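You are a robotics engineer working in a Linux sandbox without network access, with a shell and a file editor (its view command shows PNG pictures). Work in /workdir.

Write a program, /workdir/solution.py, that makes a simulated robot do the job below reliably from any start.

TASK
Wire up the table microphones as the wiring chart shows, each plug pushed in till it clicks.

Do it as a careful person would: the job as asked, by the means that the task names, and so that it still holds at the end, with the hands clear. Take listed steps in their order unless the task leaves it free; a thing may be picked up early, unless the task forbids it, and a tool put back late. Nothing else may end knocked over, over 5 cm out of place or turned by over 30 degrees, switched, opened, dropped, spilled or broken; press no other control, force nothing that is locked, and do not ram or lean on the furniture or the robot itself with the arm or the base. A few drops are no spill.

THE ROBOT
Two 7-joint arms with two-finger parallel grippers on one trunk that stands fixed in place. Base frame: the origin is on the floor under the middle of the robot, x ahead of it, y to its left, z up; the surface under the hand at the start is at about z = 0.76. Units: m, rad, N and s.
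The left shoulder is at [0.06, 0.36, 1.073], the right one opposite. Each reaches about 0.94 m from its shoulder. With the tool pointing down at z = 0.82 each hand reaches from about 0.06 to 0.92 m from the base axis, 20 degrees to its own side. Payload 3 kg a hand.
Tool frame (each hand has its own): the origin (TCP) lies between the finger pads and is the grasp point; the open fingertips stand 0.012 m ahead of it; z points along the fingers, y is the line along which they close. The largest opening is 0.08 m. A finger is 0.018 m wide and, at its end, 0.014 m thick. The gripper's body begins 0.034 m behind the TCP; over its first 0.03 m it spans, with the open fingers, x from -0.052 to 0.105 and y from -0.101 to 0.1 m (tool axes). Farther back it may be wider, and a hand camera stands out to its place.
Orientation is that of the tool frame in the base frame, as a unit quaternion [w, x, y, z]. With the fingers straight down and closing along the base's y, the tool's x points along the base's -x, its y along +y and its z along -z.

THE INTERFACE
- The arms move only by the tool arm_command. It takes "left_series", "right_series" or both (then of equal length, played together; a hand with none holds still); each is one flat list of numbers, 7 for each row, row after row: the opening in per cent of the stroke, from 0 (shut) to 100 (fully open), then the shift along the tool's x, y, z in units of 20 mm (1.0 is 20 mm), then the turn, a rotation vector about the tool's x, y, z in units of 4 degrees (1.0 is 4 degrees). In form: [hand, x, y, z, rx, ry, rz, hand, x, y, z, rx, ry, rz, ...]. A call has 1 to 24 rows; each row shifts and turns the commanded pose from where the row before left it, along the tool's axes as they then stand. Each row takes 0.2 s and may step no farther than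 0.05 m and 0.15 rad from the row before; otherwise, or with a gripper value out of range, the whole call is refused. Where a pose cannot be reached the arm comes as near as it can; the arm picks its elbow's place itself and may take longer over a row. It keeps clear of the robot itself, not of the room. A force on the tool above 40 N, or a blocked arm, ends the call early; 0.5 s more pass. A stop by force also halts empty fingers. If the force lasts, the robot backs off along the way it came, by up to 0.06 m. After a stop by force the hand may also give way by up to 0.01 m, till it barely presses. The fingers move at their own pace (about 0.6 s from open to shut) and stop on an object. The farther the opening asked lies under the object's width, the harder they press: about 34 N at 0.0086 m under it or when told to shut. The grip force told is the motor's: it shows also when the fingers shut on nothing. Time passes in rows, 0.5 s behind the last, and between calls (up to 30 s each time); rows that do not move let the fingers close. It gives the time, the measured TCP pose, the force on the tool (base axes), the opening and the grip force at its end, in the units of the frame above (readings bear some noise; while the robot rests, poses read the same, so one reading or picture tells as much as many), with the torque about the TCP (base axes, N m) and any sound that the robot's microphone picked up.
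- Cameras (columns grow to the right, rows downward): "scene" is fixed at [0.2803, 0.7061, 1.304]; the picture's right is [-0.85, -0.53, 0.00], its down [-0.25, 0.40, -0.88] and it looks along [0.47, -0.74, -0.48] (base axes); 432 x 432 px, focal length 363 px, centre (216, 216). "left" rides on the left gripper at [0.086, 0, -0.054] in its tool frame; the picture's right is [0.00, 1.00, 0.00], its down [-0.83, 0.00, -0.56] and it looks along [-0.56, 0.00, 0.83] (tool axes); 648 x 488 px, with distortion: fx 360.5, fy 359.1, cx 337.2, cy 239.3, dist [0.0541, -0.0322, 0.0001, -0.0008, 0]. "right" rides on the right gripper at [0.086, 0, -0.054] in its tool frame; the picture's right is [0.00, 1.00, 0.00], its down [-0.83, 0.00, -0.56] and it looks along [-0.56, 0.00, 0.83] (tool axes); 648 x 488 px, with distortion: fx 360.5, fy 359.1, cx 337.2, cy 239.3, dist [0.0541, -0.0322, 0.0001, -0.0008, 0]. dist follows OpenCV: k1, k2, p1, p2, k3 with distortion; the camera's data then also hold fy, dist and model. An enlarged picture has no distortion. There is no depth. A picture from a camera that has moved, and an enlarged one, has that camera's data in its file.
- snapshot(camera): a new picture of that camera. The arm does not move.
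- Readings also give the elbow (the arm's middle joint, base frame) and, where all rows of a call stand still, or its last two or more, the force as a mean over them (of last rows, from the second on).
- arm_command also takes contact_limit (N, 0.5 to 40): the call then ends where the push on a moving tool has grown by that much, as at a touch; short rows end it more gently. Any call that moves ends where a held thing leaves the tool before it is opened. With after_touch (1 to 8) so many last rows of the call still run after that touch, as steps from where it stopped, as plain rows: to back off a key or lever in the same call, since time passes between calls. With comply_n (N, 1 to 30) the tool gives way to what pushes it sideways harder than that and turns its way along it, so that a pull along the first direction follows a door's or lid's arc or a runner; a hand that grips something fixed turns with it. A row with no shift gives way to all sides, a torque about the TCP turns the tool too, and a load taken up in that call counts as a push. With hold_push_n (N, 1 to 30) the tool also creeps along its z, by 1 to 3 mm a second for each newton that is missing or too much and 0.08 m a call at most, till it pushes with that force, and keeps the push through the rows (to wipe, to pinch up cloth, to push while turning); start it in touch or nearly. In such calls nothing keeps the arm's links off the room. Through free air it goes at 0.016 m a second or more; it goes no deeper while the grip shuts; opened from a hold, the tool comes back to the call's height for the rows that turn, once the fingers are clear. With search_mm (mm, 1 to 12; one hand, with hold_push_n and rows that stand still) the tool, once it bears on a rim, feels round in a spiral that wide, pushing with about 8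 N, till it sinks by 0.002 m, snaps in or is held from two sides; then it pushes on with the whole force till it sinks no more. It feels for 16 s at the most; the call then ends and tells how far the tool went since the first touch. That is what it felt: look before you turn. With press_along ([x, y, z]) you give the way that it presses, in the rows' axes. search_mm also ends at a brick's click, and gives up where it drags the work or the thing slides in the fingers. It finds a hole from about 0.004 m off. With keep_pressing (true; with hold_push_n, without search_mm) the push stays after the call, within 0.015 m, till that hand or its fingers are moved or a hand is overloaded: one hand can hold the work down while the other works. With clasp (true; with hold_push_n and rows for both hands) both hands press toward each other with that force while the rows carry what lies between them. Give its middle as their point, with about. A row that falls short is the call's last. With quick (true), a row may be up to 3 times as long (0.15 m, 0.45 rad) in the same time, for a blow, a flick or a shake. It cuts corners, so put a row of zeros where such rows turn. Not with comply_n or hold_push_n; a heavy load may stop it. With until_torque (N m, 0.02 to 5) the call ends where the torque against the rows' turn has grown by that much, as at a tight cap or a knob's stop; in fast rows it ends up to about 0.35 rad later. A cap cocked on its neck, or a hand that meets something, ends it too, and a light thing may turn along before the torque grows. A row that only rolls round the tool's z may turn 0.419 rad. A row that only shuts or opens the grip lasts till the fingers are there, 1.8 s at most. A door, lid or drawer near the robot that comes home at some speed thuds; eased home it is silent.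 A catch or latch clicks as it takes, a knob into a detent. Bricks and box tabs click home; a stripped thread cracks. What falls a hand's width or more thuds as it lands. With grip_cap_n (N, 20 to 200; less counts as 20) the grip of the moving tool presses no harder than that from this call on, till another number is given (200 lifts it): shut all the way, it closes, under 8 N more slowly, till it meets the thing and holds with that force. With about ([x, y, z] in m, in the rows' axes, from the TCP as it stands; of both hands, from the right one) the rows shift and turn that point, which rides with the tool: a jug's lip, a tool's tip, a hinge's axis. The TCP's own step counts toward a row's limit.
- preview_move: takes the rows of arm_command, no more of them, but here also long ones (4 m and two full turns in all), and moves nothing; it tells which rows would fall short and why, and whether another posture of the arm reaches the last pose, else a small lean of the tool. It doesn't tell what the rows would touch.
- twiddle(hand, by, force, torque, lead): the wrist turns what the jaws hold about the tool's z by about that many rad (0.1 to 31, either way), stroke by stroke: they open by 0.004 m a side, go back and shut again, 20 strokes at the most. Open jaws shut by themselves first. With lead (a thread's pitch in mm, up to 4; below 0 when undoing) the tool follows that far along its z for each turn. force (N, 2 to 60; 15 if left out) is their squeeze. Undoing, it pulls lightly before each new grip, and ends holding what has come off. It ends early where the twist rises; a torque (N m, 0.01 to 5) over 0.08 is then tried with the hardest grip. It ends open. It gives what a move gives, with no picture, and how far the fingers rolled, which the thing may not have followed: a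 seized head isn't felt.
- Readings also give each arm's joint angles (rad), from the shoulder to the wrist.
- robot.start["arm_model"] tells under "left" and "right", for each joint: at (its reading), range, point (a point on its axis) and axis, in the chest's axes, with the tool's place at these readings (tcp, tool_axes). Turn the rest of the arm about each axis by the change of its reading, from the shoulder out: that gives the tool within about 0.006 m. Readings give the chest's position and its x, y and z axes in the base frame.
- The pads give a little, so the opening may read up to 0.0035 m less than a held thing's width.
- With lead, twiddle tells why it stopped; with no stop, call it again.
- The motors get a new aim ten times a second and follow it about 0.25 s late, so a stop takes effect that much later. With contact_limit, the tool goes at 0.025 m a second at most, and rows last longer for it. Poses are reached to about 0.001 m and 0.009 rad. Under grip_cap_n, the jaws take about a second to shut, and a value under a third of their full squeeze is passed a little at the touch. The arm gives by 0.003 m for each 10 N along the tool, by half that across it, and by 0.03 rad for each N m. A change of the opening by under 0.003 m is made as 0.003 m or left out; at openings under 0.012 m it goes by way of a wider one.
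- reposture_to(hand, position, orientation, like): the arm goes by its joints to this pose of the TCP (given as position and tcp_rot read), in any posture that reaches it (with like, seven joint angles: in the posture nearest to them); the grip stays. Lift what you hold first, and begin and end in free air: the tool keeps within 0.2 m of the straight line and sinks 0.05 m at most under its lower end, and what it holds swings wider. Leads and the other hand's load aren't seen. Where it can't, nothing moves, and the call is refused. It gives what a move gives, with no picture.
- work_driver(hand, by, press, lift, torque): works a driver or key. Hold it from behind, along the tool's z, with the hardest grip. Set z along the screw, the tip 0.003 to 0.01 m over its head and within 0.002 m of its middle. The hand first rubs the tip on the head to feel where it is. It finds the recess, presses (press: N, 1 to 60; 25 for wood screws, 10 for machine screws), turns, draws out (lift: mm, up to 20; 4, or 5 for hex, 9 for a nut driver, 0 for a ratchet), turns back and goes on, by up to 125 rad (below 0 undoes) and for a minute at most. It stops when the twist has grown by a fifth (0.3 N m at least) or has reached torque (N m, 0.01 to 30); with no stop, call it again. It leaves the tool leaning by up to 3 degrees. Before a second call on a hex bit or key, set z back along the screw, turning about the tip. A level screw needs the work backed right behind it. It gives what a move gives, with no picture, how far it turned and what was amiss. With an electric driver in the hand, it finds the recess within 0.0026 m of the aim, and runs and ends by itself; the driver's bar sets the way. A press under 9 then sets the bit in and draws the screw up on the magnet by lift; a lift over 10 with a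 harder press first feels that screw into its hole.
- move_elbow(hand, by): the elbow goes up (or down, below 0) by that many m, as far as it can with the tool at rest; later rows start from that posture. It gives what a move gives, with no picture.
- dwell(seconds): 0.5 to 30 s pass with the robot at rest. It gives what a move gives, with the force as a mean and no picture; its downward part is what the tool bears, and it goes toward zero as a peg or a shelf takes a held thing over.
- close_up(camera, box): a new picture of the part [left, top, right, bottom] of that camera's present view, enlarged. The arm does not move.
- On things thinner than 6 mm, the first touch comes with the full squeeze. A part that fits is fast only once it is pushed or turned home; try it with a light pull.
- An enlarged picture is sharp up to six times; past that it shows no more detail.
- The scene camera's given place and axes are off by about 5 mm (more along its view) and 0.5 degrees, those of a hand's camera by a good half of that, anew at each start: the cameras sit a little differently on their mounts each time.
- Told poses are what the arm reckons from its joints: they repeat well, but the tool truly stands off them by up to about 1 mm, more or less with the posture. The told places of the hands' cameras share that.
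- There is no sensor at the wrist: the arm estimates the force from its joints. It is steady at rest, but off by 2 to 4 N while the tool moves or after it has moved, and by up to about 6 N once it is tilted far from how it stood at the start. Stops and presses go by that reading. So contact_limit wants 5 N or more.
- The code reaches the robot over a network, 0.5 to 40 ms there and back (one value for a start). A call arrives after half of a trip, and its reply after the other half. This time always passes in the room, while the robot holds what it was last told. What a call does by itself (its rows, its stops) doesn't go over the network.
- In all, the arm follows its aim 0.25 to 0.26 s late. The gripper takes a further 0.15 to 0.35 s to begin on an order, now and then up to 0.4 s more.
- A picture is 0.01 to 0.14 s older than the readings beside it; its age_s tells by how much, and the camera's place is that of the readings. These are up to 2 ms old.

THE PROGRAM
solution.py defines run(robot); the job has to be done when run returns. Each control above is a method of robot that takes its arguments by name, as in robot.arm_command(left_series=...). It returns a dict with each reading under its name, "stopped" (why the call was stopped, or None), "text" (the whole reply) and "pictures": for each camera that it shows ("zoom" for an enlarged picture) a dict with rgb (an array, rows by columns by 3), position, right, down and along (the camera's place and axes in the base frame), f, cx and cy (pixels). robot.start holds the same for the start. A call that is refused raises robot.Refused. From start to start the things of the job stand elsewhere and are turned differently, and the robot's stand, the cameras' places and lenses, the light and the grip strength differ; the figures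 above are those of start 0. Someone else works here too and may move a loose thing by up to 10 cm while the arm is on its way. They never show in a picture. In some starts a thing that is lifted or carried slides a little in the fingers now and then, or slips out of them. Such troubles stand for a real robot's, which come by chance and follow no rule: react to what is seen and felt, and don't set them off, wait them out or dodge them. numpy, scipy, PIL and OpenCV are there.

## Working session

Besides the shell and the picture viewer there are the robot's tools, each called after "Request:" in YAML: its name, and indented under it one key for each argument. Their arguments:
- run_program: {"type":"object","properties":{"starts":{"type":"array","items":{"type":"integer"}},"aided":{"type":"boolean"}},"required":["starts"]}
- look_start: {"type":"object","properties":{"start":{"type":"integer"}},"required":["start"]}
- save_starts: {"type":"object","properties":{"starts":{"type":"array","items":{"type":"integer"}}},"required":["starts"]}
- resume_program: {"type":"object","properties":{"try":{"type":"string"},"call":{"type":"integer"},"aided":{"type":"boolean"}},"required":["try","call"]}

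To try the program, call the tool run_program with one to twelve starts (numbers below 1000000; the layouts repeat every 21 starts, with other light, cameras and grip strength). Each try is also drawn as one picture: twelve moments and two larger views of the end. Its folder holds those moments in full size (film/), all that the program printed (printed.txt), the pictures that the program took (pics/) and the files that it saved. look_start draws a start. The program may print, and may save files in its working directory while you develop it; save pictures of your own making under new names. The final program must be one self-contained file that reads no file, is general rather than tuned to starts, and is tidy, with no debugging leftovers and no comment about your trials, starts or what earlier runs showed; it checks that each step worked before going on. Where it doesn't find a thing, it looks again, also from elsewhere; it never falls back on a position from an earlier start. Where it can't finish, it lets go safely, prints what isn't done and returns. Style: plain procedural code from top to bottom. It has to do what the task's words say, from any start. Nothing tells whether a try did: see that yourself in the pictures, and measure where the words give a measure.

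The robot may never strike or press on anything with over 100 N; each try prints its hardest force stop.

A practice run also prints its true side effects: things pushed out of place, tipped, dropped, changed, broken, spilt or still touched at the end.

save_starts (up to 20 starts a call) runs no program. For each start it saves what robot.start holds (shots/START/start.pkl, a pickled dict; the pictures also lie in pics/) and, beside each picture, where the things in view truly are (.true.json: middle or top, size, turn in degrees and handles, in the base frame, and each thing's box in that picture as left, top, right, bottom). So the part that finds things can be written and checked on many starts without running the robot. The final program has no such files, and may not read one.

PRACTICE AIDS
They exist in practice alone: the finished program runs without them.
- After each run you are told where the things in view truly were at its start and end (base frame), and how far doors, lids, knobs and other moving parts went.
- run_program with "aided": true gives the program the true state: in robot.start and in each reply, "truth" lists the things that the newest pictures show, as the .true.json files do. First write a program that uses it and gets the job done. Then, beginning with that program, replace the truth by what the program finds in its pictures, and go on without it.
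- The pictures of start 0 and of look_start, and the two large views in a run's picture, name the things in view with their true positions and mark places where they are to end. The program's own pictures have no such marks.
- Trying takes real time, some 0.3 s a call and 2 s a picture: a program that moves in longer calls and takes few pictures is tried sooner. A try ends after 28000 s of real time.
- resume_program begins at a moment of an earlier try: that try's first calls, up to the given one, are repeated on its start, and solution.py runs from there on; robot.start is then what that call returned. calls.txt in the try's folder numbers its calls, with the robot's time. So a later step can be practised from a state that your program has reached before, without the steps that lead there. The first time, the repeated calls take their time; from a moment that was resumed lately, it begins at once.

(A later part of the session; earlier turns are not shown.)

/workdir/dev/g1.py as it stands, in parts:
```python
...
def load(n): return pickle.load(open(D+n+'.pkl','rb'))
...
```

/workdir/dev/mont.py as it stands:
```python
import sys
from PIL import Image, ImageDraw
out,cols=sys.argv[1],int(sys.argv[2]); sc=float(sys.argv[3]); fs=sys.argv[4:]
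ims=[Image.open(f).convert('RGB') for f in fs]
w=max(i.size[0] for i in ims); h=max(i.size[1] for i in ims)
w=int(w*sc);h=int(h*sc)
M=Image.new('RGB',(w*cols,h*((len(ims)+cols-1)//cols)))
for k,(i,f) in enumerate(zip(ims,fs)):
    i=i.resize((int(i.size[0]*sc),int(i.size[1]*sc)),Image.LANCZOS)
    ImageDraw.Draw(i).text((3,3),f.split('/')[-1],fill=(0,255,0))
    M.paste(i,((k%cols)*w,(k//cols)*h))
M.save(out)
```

View /workdir/v/a.png

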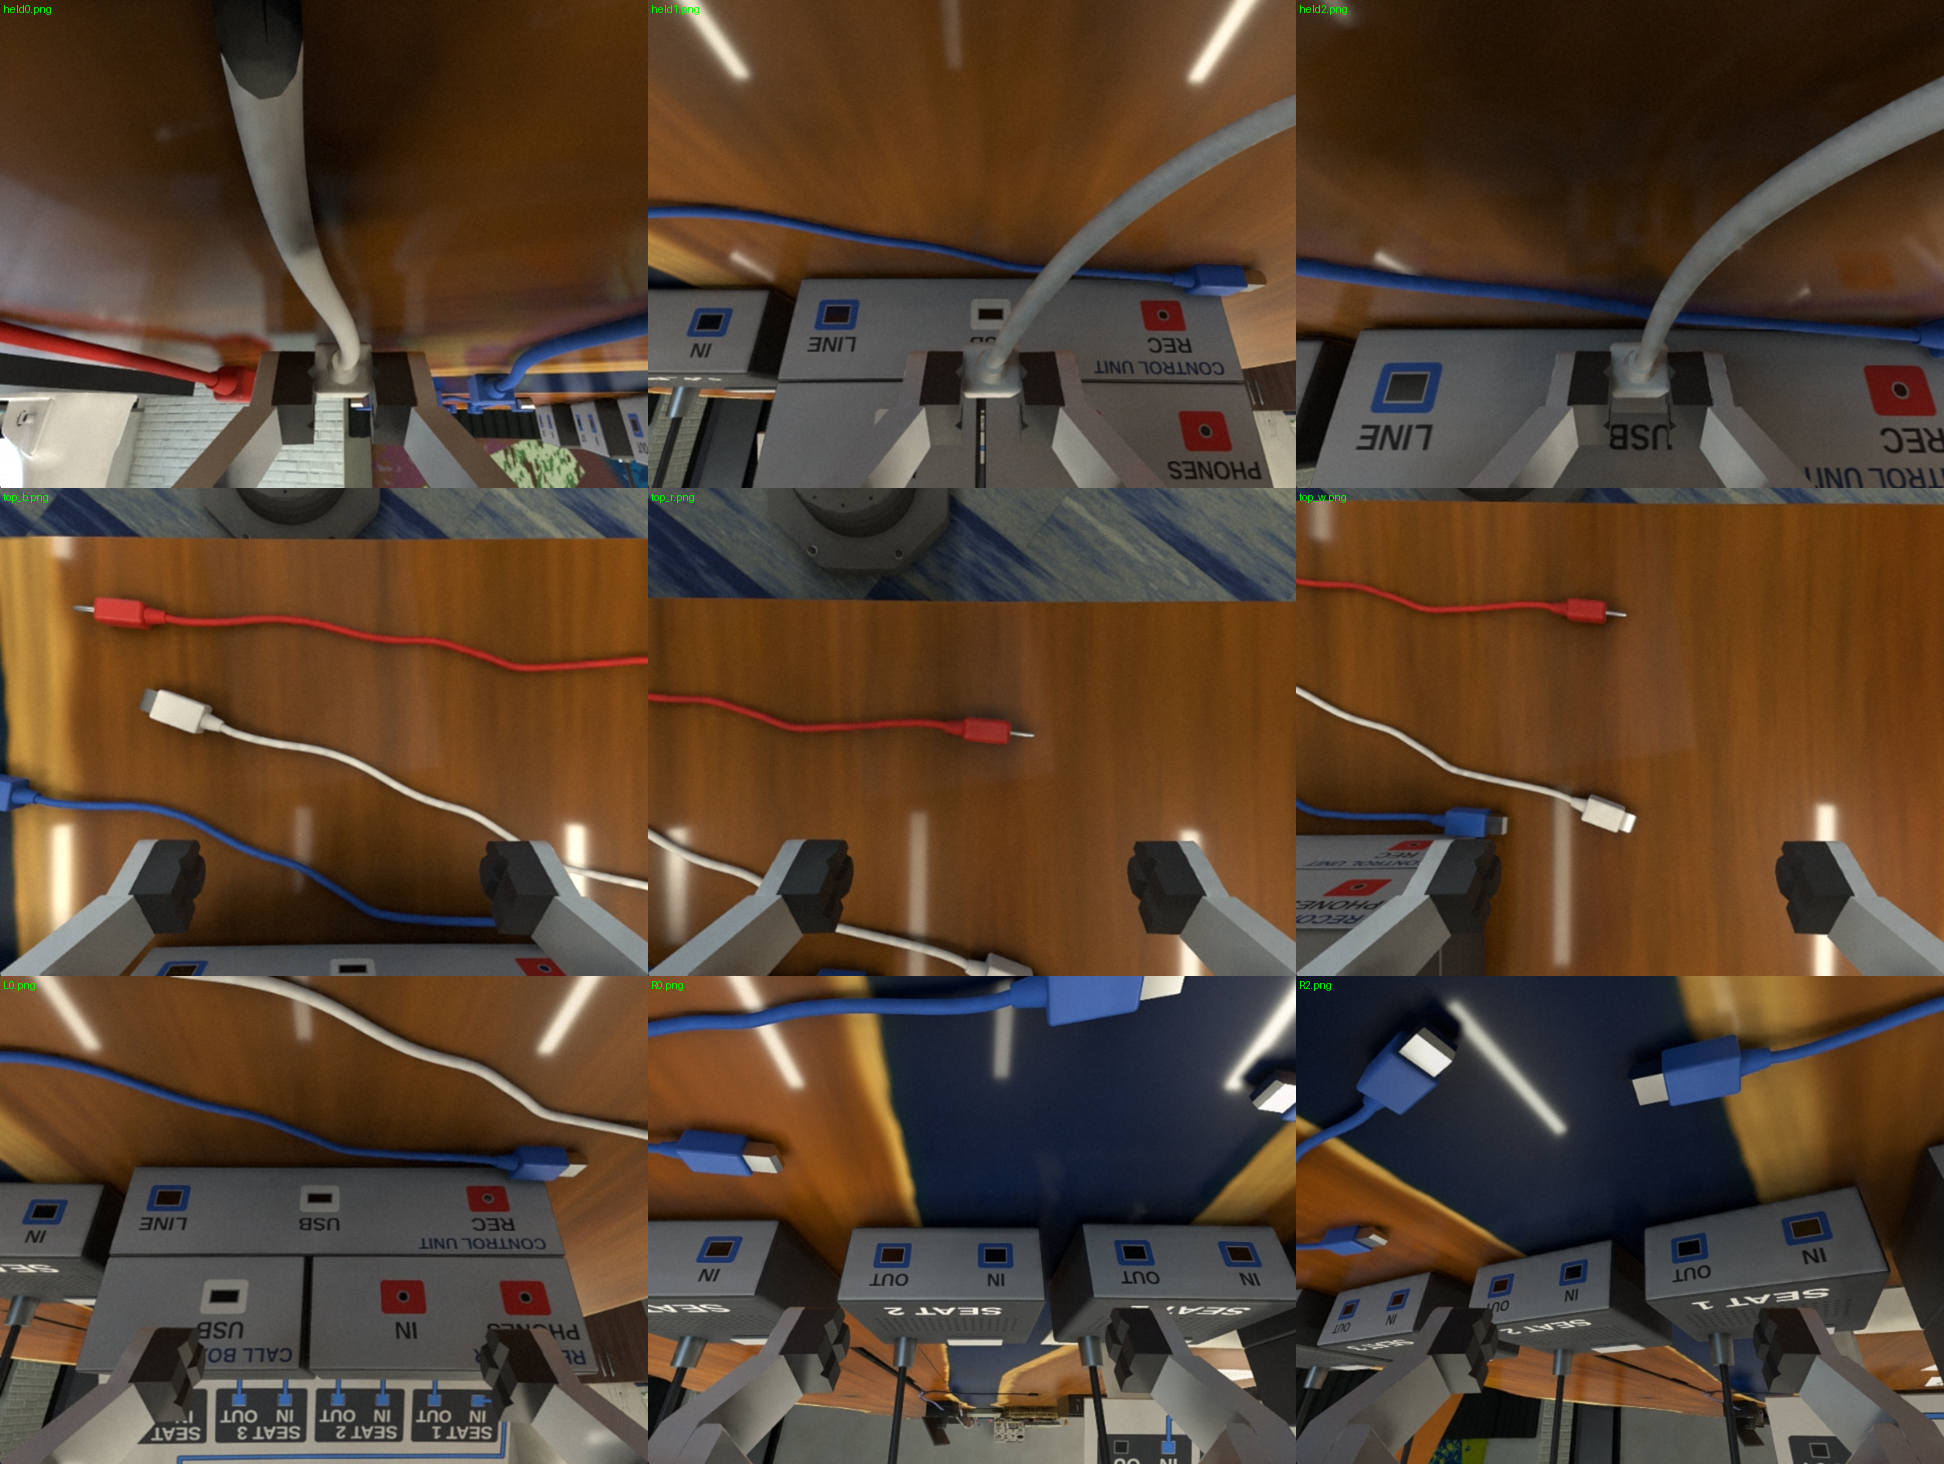

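```bash
cd /workdir; python3 -c "
import pickle,pprint
st=pickle.load(open('shots/0/start.pkl','rb'))
print(st.keys()); pprint.pprint(st['arm_model'],width=200,compact=True)
print(st['text'][:1500])
for i in range(20):
    s=pickle.load(open(f'shots/{i}/start.pkl','rb')); print(i,s['left_position'],s['right_position'],s['chest position'],s['left_tcp_rot'])
"; ls runs/006_start0; cat runs/006_start0/printed.txt | grep -E 'TILT|TABLE'; python3 dev/mont.py v/a.png 3 1 runs/006_start0/sc0.png runs/006_start0/sc20.png runs/006_start0/tb30.png
```

```text
dict_keys(['stopped', 'text', 't', 'left_position', 'left_tcp_rot', 'left_force', 'left_ft_torque', 'left_opening', 'left_grasp_force', 'left_joint angles', 'left_elbow', 'right_position', 'right_tcp_rot', 'right_force', 'right_ft_torque', 'right_opening', 'right_grasp_force', 'right_joint angles', 'right_elbow', 'chest position', 'chest axes', 'pictures', 'arm_model'])
{'left': {'at': [0.32638, -0.22864, 0.11868, 2.20854, 0.02932, 1.16099, 0.42953],
          'axis': [[0.0, 0.0, -1.0], [0.3206, 0.9472, 0.0], [0.2147, -0.0727, -0.974], [0.4276, 0.9036, 0.0268], [-0.8333, 0.3825, 0.3991], [0.4171, 0.9089, -0.0001], [0.0006, -0.0002, 1.0]],
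          'point': [[0.06, 0.36, 0.0], [0.06, 0.36, 0.0], [-0.0078, 0.383, 0.3078], [0.0646, 0.3481, 0.3263], [0.4135, 0.1853, 0.2487], [0.4135, 0.1853, 0.2487], [0.4934, 0.1486, 0.1417]],
          'range': [[-2.86234, 2.86234], [-1.72788, 1.72788], [-2.86234, 2.86234], [0.10472, 3.03687], [-2.86234, 2.86234], [-0.57596, 3.12414], [-3.64774, 2.07694]],
          'slides': [False, False, False, False, False, False, False],
          'tcp': [0.4933, 0.1487, 0.0417],
          'tool_axes': [[-1.0, 0.0008, 0.0006], [0.0008, 1.0, 0.0002], [-0.0006, 0.0002, -1.0]]},
 'right': {'at': [0.18692, -0.15429, 0.08971, 2.14134, 0.01501, 1.15384, 0.26965],
           'axis': [[0.0, 0.0, 1.0], [-0.1859, 0.9826, 0.0], [-0.151, -0.0286, 0.9881], [-0.2722, 0.9621, -0.0138], [0.8814, 0.2436, -0.4048], [-0.2664, 0.9639, -0.0001], [0.0001, 0.0, -1.0]],
           'point': [[0.06, -0.36, 0.0], [0.06, -0.36, 0.0], [0.0123, -0.369, 0.3122], [0.0907, -0.3467, 0.3249], [0.461, -0.243, 0.2448], [0.461, -0.243, 0.2448], [0.5458, -0.2196, 0.1379]],
           'range': [[-2.86234, 2.86234], [-1.72788, 1.72788], [-2.86234, 2.86234], [0.10472, 3.03687], [-2.86234, 2.86234], [-0.57596, 3.12414], [-3.64774, 2.07694]],
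           'slides': [False, False, False, False, False, False, False],
           'tcp': [0.5458, -0.2196, 0.0379],
           'tool_axes': [[-1.0, -0.0001, -0.0001], [-0.0001, 1.0, 0.0], [0.0001, 0.0, -1.0]]}}
t: 0.0
left_position: [0.4935, 0.1484, 1.1147]
left_tcp_rot: [0.0, 0.001, 1.0, 0.0]
left_force: [0.0, 0.0, 0.0]
left_ft_torque: [0.0, 0.0, 0.0]
left_opening: 0.08
left_grasp_force: 0.0
left_joint angles: [0.326, -0.229, 0.119, 2.208, 0.03, 1.161, 0.429]
left_elbow: [0.0649, 0.348, 1.399]
right_position: [0.5458, -0.2196, 1.1108]
right_tcp_rot: [0.0, 0.0, 1.0, 0.0]
right_force: [0.0, 0.0, 0.0]
right_ft_torque: [0.0, 0.0, 0.0]
right_opening: 0.08
right_grasp_force: 0.1
right_joint angles: [0.187, -0.154, 0.089, 2.142, 0.016, 1.154, 0.269]
right_elbow: [0.0908, -0.347, 1.398]
chest position: [-0.0001, 0.0, 1.073]
chest axes: [[1.0, -0.0004, 0.0], [0.0004, 1.0, 0.0], [0.0, 0.0, 1.0]]
0 [0.4935, 0.1484, 1.1147] [0.5458, -0.2196, 1.1108] [-0.0001, 0.0, 1.073] [0.0, 0.001, 1.0, 0.0]
1 [0.5399, 0.1917, 1.0828] [0.5446, -0.2923, 1.1531] [0.0, 0.0, 1.0729] [0.0, 0.0, 1.0, 0.0]
2 [0.5907, 0.2187, 1.0597] [0.4797, -0.3174, 1.1375] [-0.0001, 0.0001, 1.0731] [0.0, 0.001, 1.0, 0.0]
3 [0.5387, 0.1776, 1.1189] [0.5658, -0.2773, 1.0619] [0.0001, -0.0001, 1.0729] [0.0, 0.001, 1.0, 0.0]
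4 [0.5771, 0.2818, 1.1359] [0.6193, -0.199, 1.0775] [-0.0002, -0.0, 1.0729] [0.0, 0.001, 1.0, 0.0]
5 [0.535, 0.188, 1.1576] [0.5783, -0.3065, 1.1608] [-0.0002, 0.0001, 1.0729] [0.001, 0.0, 1.0, 0.0]
6 [0.4504, 0.2814, 1.1127] [0.6381, -0.1847, 1.0551] [-0.0001, 0.0001, 1.073] [0.0, 0.001, 1.0, 0.0]
7 [0.5893, 0.179, 1.0785] [0.525, -0.2471, 1.0572] [0.0002, -0.0001, 1.0729] [0.0, 0.001, 1.0, 0.0]
8 [0.5358, 0.1102, 1.1448] [0.5541, -0.271, 1.1419] [0.0001, -0.0001, 1.0732] [0.001, -0.001, 1.0, 0.002]
9 [0.6194, 0.2528, 1.1578] [0.558, -0.256, 1.0721] [-0.0001, 0.0001, 1.0731] [-0.001, -0.001, 1.0, -0.001]
10 [0.608, 0.2307, 1.1429] [0.5636, -0.1963, 1.0806] [0.0, -0.0001, 1.0729] [0.0, 0.001, 1.0, 0.0]
11 [0.4607, 0.2605, 1.1239] [0.6349, -0.2024, 1.128] [0.0, -0.0, 1.0731] [0.0, 0.0, 1.0, 0.0]
12 [0.4709, 0.3315, 1.0717] [0.567, -0.1605, 1.1563] [0.0, 0.0, 1.073] [0.0, 0.0, 1.0, 0.0]
13 [0.6108, 0.231, 1.0843] [0.6142, -0.3088, 1.1473] [0.0, -0.0001, 1.073] [0.0, 0.001, 1.0, 0.0]
14 [0.4732, 0.2311, 1.1241] [0.6027, -0.2524, 1.1185] [-0.0001, 0.0001, 1.0728] [0.0, 0.0, 1.0, 0.0]
15 [0.5368, 0.3154, 1.082] [0.594, -0.2002, 1.0602] [0.0001, -0.0001, 1.0731] [0.0, 0.001, 1.0, -0.001]
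16 [0.602, 0.2886, 1.0973] [0.5318, -0.0964, 1.0603] [-0.0, 0.0001, 1.073] [0.0, 0.0, 1.0, 0.0]
17 [0.5341, 0.3652, 1.096] [0.5904, -0.1512, 1.1069] [-0.0001, -0.0001, 1.0729] [0.0, 0.001, 1.0, 0.0]
18 [0.5755, 0.2335, 1.0972] [0.5682, -0.2268, 1.0844] [-0.0001, 0.0001, 1.0729] [0.0, 0.001, 1.0, 0.0]
19 [0.6061, 0.3468, 1.1243] [0.5979, -0.208, 1.134] [0.0001, 0.0001, 1.0731] [0.0, 0.002, 1.0, 0.001]
calls.txt
film
film.png
pics
printed.txt
sc0.pkl
sc0.png
sc20.pkl
sc20.png
solution.py
tb30.pkl
tb30.png
TILT 0 [0.7252, 0.1291, 0.7915] [-0.8, 0.4, -0.3] [0.13, -0.06, -0.02] stopped in row 4 (left hand): the force on the tool changed by as much as was asked; the commanded pose now lies on the row's line, as far along as the tool got
TILT 10 [0.7334, 0.1298, 0.7916] [-0.4, -0.4, -0.3] [0.12, -0.1, 0.06] stopped in row 6 (left hand): the force on the tool changed by as much as was asked; the commanded pose now lies on the row's line, as far along as the tool got
TILT 15 [0.7386, 0.1298, 0.7908] [-0.4, 0.4, -0.4] [-0.01, 0.0, -0.14] stopped in row 7 (left hand): the force on the tool changed by as much as was asked; the commanded pose now lies on the row's line, as far along as the tool got
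TILT 20 [0.744, 0.1299, 0.7915] [-1.3, -1.0, 0.5] [0.02, -0.13, -0.03] stopped in row 8 (left hand): the force on the tool changed by as much as was asked; the commanded pose now lies on the row's line, as far along as the tool got
TILT 25 [0.7489, 0.1293, 0.7919] [0.2, -0.2, 0.9] [0.06, -0.11, 0.01] stopped in row 9 (left hand): the force on the tool changed by as much as was asked; the commanded pose now lies on the row's line, as far along as the tool got
TILT 30 [0.7553, 0.1291, 0.7938] [-3.3, -0.3, 2.3] [0.04, -0.33, -0.07] stopped in row 11 (left hand): the force on the tool changed by as much as was asked; the commanded pose now lies on the row's line, as far along as the tool got
TABLE 0 [0.7006, 0.42, 0.7719] [-1.4, -0.1, 0.3] [0.26, -0.11, -0.06] stopped in row 12 (left hand): the force on the tool changed by as much as was asked; the commanded pose now lies on the row's line, as far along as the tool got
TABLE 20 [0.7003, 0.42, 0.7742] [-0.5, -0.1, 2.0] [-0.02, -0.05, -0.14] stopped in row 11 (left hand): the force on the tool changed by as much as was asked; the commanded pose now lies on the row's line, as far along as the tool got
TABLE 25 [0.6997, 0.4203, 0.7745] [-0.5, -0.9, 0.1] [0.15, -0.15, 0.0] stopped in row 11 (left hand): the force on the tool passed its limit at 40 N (the readings are from after the stop); the commanded pose is now the measured one
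TABLE 30 [0.6999, 0.4198, 0.7747] [-1.7, 0.2, 1.0] [0.07, -0.19, -0.03] stopped in row 11 (left hand): the force on the tool changed by as much as was asked; the commanded pose now lies on the row's line, as far along as the tool got
TABLE 35 [0.7006, 0.4201, 0.7745] [-1.0, -1.8, 2.3] [0.1, -0.1, 0.04] stopped in row 11 (left hand): the force on the tool changed by as much as was asked; the commanded pose now lies on the row's line, as far along as the tool got
```

View /workdir/v/a.png

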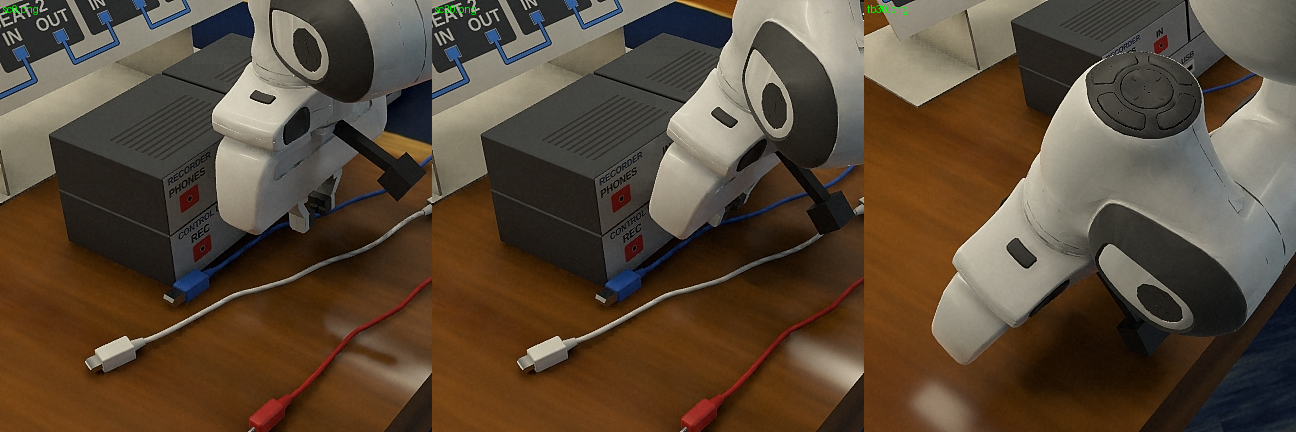

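```bash
mkdir -p /workdir/src && cd /workdir && cat > src/a_base.py <<'EOF'
"""Wires up the table microphones.

Headings are in degrees about the vertical (0 is straight ahead).  A hand's tilt is how far its
fingers lean toward its heading; its camera is on the side that it leans away from.
"""
import cv2
import numpy as np
from scipy import ndimage
from scipy.optimize import least_squares
from scipy.spatial.transform import Rotation

TABLE_Z = 0.760
UP = np.array([0.0, 0.0, 1.0])
SIDE = {'left': 1, 'right': -1}
SHOULDER = {'left': np.array([0.06, 0.36]), 'right': np.array([0.06, -0.36])}

state = {}


# ---------------------------------------------------------------- geometry

def ahead(heading):
    a = np.radians(heading)
    return np.array([np.cos(a), np.sin(a), 0.0])


def leftward(heading):
    return ahead(heading + 90)


def wrap(angle):
    return (angle + 180) % 360 - 180


def heading_of(vector):
    return np.degrees(np.arctan2(vector[1], vector[0]))


def at_height(point, z):
    return np.array([point[0], point[1], z])


def tool_axes(heading, tilt):
    t = np.radians(tilt)
    z = ahead(heading) * np.sin(t) - UP * np.cos(t)
    x = -ahead(heading) * np.cos(t) - UP * np.sin(t)
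    return np.column_stack([x, np.cross(z, x), z])


# ---------------------------------------------------------------- the arms

def call(name, **arguments):
    reply = getattr(state['robot'], name)(**arguments)
    state['now'] = {**state['now'], **reply}
    return reply


def tool_pose(hand):
    w, x, y, z = state['now'][hand + '_tcp_rot']
    return np.array(state['now'][hand + '_position'], float), Rotation.from_quat([x, y, z, w]).as_matrix()


def wrist_heading(hand, point, heading):
    """The heading, give or take whole turns, that lies nearest the middle of the wrist's range."""
    middle = heading_of(point[:2] - SHOULDER[hand]) - 44 * SIDE[hand]
    return middle + wrap(heading - middle)


def stance(hand):
    """Place, heading and tilt of a hand."""
    point, axes = tool_pose(hand)
    heading = heading_of(axes[:, 1]) - 90
    heading = state['heading'][hand] + wrap(heading - state['heading'][hand])
    return point, heading, np.degrees(np.arctan2(axes[:, 2] @ ahead(heading), -axes[2, 2]))


def rows_along(hand, stances, step):
    """Rows that lead a hand through (place, heading, tilt) stances."""
    point, axes = tool_pose(hand)
    begin = stance(hand)
    rows = []
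    for end in stances:
        turn = np.hypot(end[1] - begin[1], end[2] - begin[2])
        count = max(1, int(np.ceil(max(np.linalg.norm(end[0] - begin[0]) / step, turn / 7.5))))
        for share in np.arange(1, count + 1) / count:
            place, heading, tilt = (a + (b - a) * share for a, b in zip(begin, end))
            turned = tool_axes(heading, tilt)
            rows.append([state['opening'][hand] / 0.0008, *(axes.T @ (place - point) / 0.02),
                         *(Rotation.from_matrix(axes.T @ turned).as_rotvec(degrees=True) / 4)])
            point, axes = place, turned
        begin = end
    return rows


def play(hand, rows, **options):
    for first in range(0, len(rows), 24):
        series = [float(value) for row in rows[first:first + 24] for value in row]
        reply = call('arm_command', **{hand + '_series': series}, **options)
        state['heading'][hand] = stance(hand)[1]
        if reply['stopped']:
            break
    return reply


def go(hand, stances, step=0.045, **options):
    """Moves through the stances, in calls short enough to keep count of the wrist's turns."""
    rows = rows_along(hand, stances, step)
    for first in range(0, len(rows), 22):
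        reply = play(hand, rows[first:first + 22], **options)
        if reply['stopped']:
            break
    return reply


def shift(hand, by, step=0.02, **options):
    point, heading, tilt = stance(hand)
    return go(hand, [(point + by, heading, tilt)], step, **options)


def set_fingers(hand, opening):
    state['opening'][hand] = opening
    return play(hand, [[opening / 0.0008, 0, 0, 0, 0, 0, 0]])


def start(robot):
    state.update(robot=robot, now=dict(robot.start), heading={hand: 0.0 for hand in SIDE},
                 opening={hand: 0.08 for hand in SIDE})
EOF
cat > dev/dbg.py <<'EOF'

import pickle
def keep(name, pic):
    pic = dict(pic); pic['now'] = {k: v for k, v in state['now'].items() if k not in ('pictures', 'arm_model')}
    pickle.dump(pic, open(name + '.pkl', 'wb'))
def raw(cam, name=None):
    p = call('snapshot', camera=cam)['pictures'][cam]
    if name: keep(name, p)
    return p
def rawzoom(cam, box, name=None):
    p = call('close_up', camera=cam, box=[int(b) for b in box])['pictures']['zoom']
    if name: keep(name, p)
    return p
def V(*a): return np.array(a, float)
EOF
cat > dev/p1.py <<'EOF'

def touch(h, by, tag):
    r = shift(h, V(*by), step=0.004, contact_limit=6)
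    print('T', tag, r[h + '_position'], r[h + '_force'], (r['stopped'] or '')[:75])
def run(robot):
    start(robot)
    state['opening']['left'] = 0.016; state['opening']['right'] = 0.016
    go('right', [(V(0.55, -0.5, 1.0), 0, 0)])
    L = 'left'
    # heights: stack top, seat top by fingertip
    go(L, [(V(0.79, 0.2, 0.92), 0, 0), (V(0.79, 0.2, 0.895), 0, 0)]); touch(L, (0, 0, -0.02), 'stack top'); shift(L, V(0, 0, 0.03))
    # underside
    for hd, ds in ((-90, (0.105, 0.097, 0.088, 0.07, 0.05)), (90, (0.105, 0.097, 0.088, 0.07))):
        go(L, [(V(0.68, 0.2, 0.90), hd, 0)])
        for d in ds:
            go(L, [(V(0.777 - d, 0.2, 0.855), hd, 0)]); touch(L, (0, 0, -0.05), f'under {hd} {d}'); go(L, [(V(0.777 - d, 0.2, 0.86), hd, 0)])
    go(L, [(V(0.68, 0.3, 0.88), 0, 30)])
    for d in (0.02, 0.04, 0.06, 0.08, 0.095):
        go(L, [(V(0.735, 0.255 + d, 0.795), 0, 30)]); touch(L, (0.05, 0, 0), f'front left {d}'); shift(L, V(-0.03, 0, 0))
    go(L, [(V(0.6, 0.3, 0.9), 0, 0), (V(0.5, 0.4, 1.0), 0, 0)])
    Rr = 'right'
    go(Rr, [(V(0.68, -0.1, 0.88), 0, 30)])
    for d in (0.02, 0.04, 0.06, 0.08):
        go(Rr, [(V(0.735, 0.011 - d, 0.80), 0, 30)]); touch(Rr, (0.05, 0, 0), f'front right {d}'); shift(Rr, V(-0.03, 0, 0))
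    go(Rr, [(V(0.72, -0.23, 0.87), 0, 0), (V(0.808, -0.23, 0.84), 0, 0), (V(0.808, -0.23, 0.828), 0, 0)]); touch(Rr, (0, 0, -0.02), 'seat top'); shift(Rr, V(0, 0, 0.03))
    go(Rr, [(V(0.7, -0.23, 0.87), 0, 0), (V(0.7, -0.75, 0.87), 0, 0), (V(0.7, -0.75, 0.78), 0, 0)]); touch(Rr, (0, 0, -0.02), 'table'); shift(Rr, V(0, 0, 0.05))
EOF
cat src/a_base.py dev/dbg.py dev/p1.py > solution.py
```

```text
(no output)
```

Request:
run_program:
  starts: [0]
  aided: true

```text
start 0: the program ran to its end; ended at 115 s after 70 calls; force stops 3, the hardest at 40 N; side effects: none; picture: runs/012_start0/film.png
truly, at the start (base frame, m): red audio lead middle [0.609, 0.162, 0.763]; red audio plug middle [0.624, 0.326, 0.766], turned -5.0 degrees; red audio plug middle [0.594, -0.002, 0.766], turned 175.0 degrees; white usb lead middle [0.705, 0.183, 0.763]; white usb plug middle [0.761, 0.335, 0.766], turned -20.0 degrees; white usb plug middle [0.648, 0.031, 0.766], turned 160.0 degrees; blue network lead middle [0.733, 0.087, 0.763]; blue network plug middle [0.767, 0.246, 0.766], turned -4.0 degrees; blue network plug middle [0.691, -0.07, 0.766], turned 170.0 degrees; blue network lead middle [0.701, -0.482, 0.763]; blue network plug middle [0.725, -0.319, 0.766], turned -9.0 degrees; blue network plug middle [0.677, -0.645, 0.766], turned 171.0 degrees; blue network lead middle [0.609, -0.4, 0.763]; blue network plug middle [0.582, -0.238, 0.766], turned 9.0 degrees; blue network plug middle [0.635, -0.563, 0.766], turned -171.0 degrees; blue network lead middle [0.671, -0.33, 0.763]
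truly, at the end (base frame, m): red audio lead middle [0.609, 0.162, 0.763]; red audio plug middle [0.624, 0.326, 0.766], turned -5.0 degrees; red audio plug middle [0.594, -0.002, 0.766], turned 175.0 degrees; white usb lead middle [0.705, 0.183, 0.763]; white usb plug middle [0.761, 0.335, 0.766], turned -20.0 degrees; white usb plug middle [0.648, 0.031, 0.766], turned 160.0 degrees; blue network lead middle [0.733, 0.087, 0.763]; blue network plug middle [0.767, 0.246, 0.766], turned -4.0 degrees; blue network plug middle [0.691, -0.07, 0.766], turned 170.0 degrees; blue network plug middle [0.725, -0.319, 0.766], turned -9.0 degrees; blue network plug middle [0.677, -0.645, 0.766], turned 171.0 degrees; blue network lead middle [0.609, -0.4, 0.763]; blue network plug middle [0.582, -0.238, 0.766], turned 9.0 degrees; blue network lead middle [0.671, -0.33, 0.763]; blue network plug middle [0.648, -0.167, 0.766], turned 11.0 degrees; blue network plug middle [0.673, -0.493, 0.766], turned 176.0 degrees
anged by as much as w
T under -90 0.105 [0.6715, 0.2011, 0.8052] [0.6, 0.8, 0.5] 
T under -90 0.097 [0.6808, 0.2, 0.8365] [-1.8, 0.9, 0.8] stopped in row 7 (left hand): the force on the tool changed by as much as w
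T under -90 0.088 [0.6897, 0.1993, 0.8385] [-0.1, 0.6, 1.2] stopped in row 7 (left hand): the force on the tool changed by as much as w
T under -90 0.07 [0.7076, 0.1995, 0.8392] [-0.2, -0.4, 0.6] stopped in row 6 (left hand): the force on the tool passed its limit at 40 
T under -90 0.05 [0.7277, 0.2, 0.8394] [-0.8, 0.5, 0.1] stopped in row 6 (left hand): the force on the tool changed by as much as w
T under 90 0.105 [0.6722, 0.2001, 0.8054] [0.0, 0.5, 0.7] 
T under 90 0.097 [0.6811, 0.1995, 0.8354] [0.1, -0.1, -0.6] stopped in row 7 (left hand): the force on the tool changed by as much as w
T under 90 0.088 [0.6896, 0.2, 0.8392] [-2.0, 0.2, -0.1] stopped in row 6 (left hand): the force on the tool changed by as much as w
T under 90 0.07 [0.7069, 0.1998, 0.8396] [-0.9, 0.1, -0.5] stopped in row 6 (left hand): the force on the tool passed its limit at 40 
T front left 0.02 [0.7707, 0.2755, 0.7952] [-0.5, 0.5, 0.6] stopped in row 11 (left hand): the force on the tool passed its limit at 40
T front left 0.04 [0.7803, 0.296, 0.7953] [-1.7, -0.7, 0.5] stopped in row 13 (left hand): the force on the tool changed by as much as 
T front left 0.06 [0.7797, 0.3144, 0.7947] [-0.3, -0.8, 0.4] stopped in row 13 (left hand): the force on the tool changed by as much as 
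T front left 0.08 [0.7809, 0.3331, 0.7943] [-0.3, -2.0, 0.7] stopped in row 13 (left hand): the force on the tool changed by as much as 
T front left 0.095 [0.7847, 0.3505, 0.7956] [-2.2, 0.8, 0.2] 
T front right 0.02 [0.7736, -0.0103, 0.8005] [-1.0, -1.0, 0.2] stopped in row 12 (right hand): the force on the tool changed by as much as
T front right 0.04 [0.7813, -0.0279, 0.7995] [-1.1, -1.0, 0.1] stopped in row 13 (right hand): the force on the tool changed by as much as
T front right 0.06 [0.7817, -0.0482, 0.8] [-1.3, 0.5, -1.1] stopped in row 13 (right hand): the force on the tool changed by as much as
T front right 0.08 [0.7817, -0.0693, 0.7993] [-1.6, -0.8, 0.2] stopped in row 13 (right hand): the force on the tool changed by as much as
T seat top [0.8071, -0.2297, 0.8264] [1.0, -0.7, 0.3] stopped in row 3 (right hand): the force on the tool changed by as much as 
T table [0.6996, -0.7493, 0.7725] [0.3, -1.6, 1.7] stopped in row 4 (right hand): the force on the tool changed by as much as
```

```bash
cd /workdir; head -3 runs/012_start0/printed.txt; grep 'under 90 0.07\|stack top' runs/012_start0/printed.txt
```

```text
T stack top [0.79, 0.1997, 0.8857] [-0.5, 0.9, 1.2] stopped in row 6 (left hand): the force on the tool changed by as much as w
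T under -90 0.105 [0.6715, 0.2011, 0.8052] [0.6, 0.8, 0.5] 
T under -90 0.097 [0.6808, 0.2, 0.8365] [-1.8, 0.9, 0.8] stopped in row 7 (left hand): the force on the tool changed by as much as w
T stack top [0.79, 0.1997, 0.8857] [-0.5, 0.9, 1.2] stopped in row 6 (left hand): the force on the tool changed by as much as w
T under 90 0.07 [0.7069, 0.1998, 0.8396] [-0.9, 0.1, -0.5] stopped in row 6 (left hand): the force on the tool passed its limit at 40 
```

```bash
cd /workdir
cat > dev/p2.py <<'EOF'

def run(robot):
    start(robot)
    for h in SIDE: keep('s_' + h, robot.start['pictures'][h])
    go('right', [(V(0.60, -0.62, 1.0), 0, -20)])
    for i, y in enumerate((0.38, 0.10)):
        go('left', [(V(0.662, y, 0.98), 0, -20)]); raw('left', f'o_left{i}')
    for i, y in enumerate((0.05, 0.25)):
        go('left', [(V(0.614, y, 0.912), 0, 10)]); raw('left', f'u_left{i}')
    go('left', [(V(0.55, 0.45, 1.0), 0, 0)])
    for i, y in enumerate((-0.58, -0.36, -0.14)):
        go('right', [(V(0.662, y, 0.98), 0, -20)]); raw('right', f'o_right{i}')
    for i, y in enumerate((-0.2, -0.45)):
        go('right', [(V(0.614, y, 0.912), 0, 10)]); raw('right', f'u_right{i}')
EOF
cat src/a_base.py dev/dbg.py dev/p2.py > solution.py
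```

```text
(no output)
```

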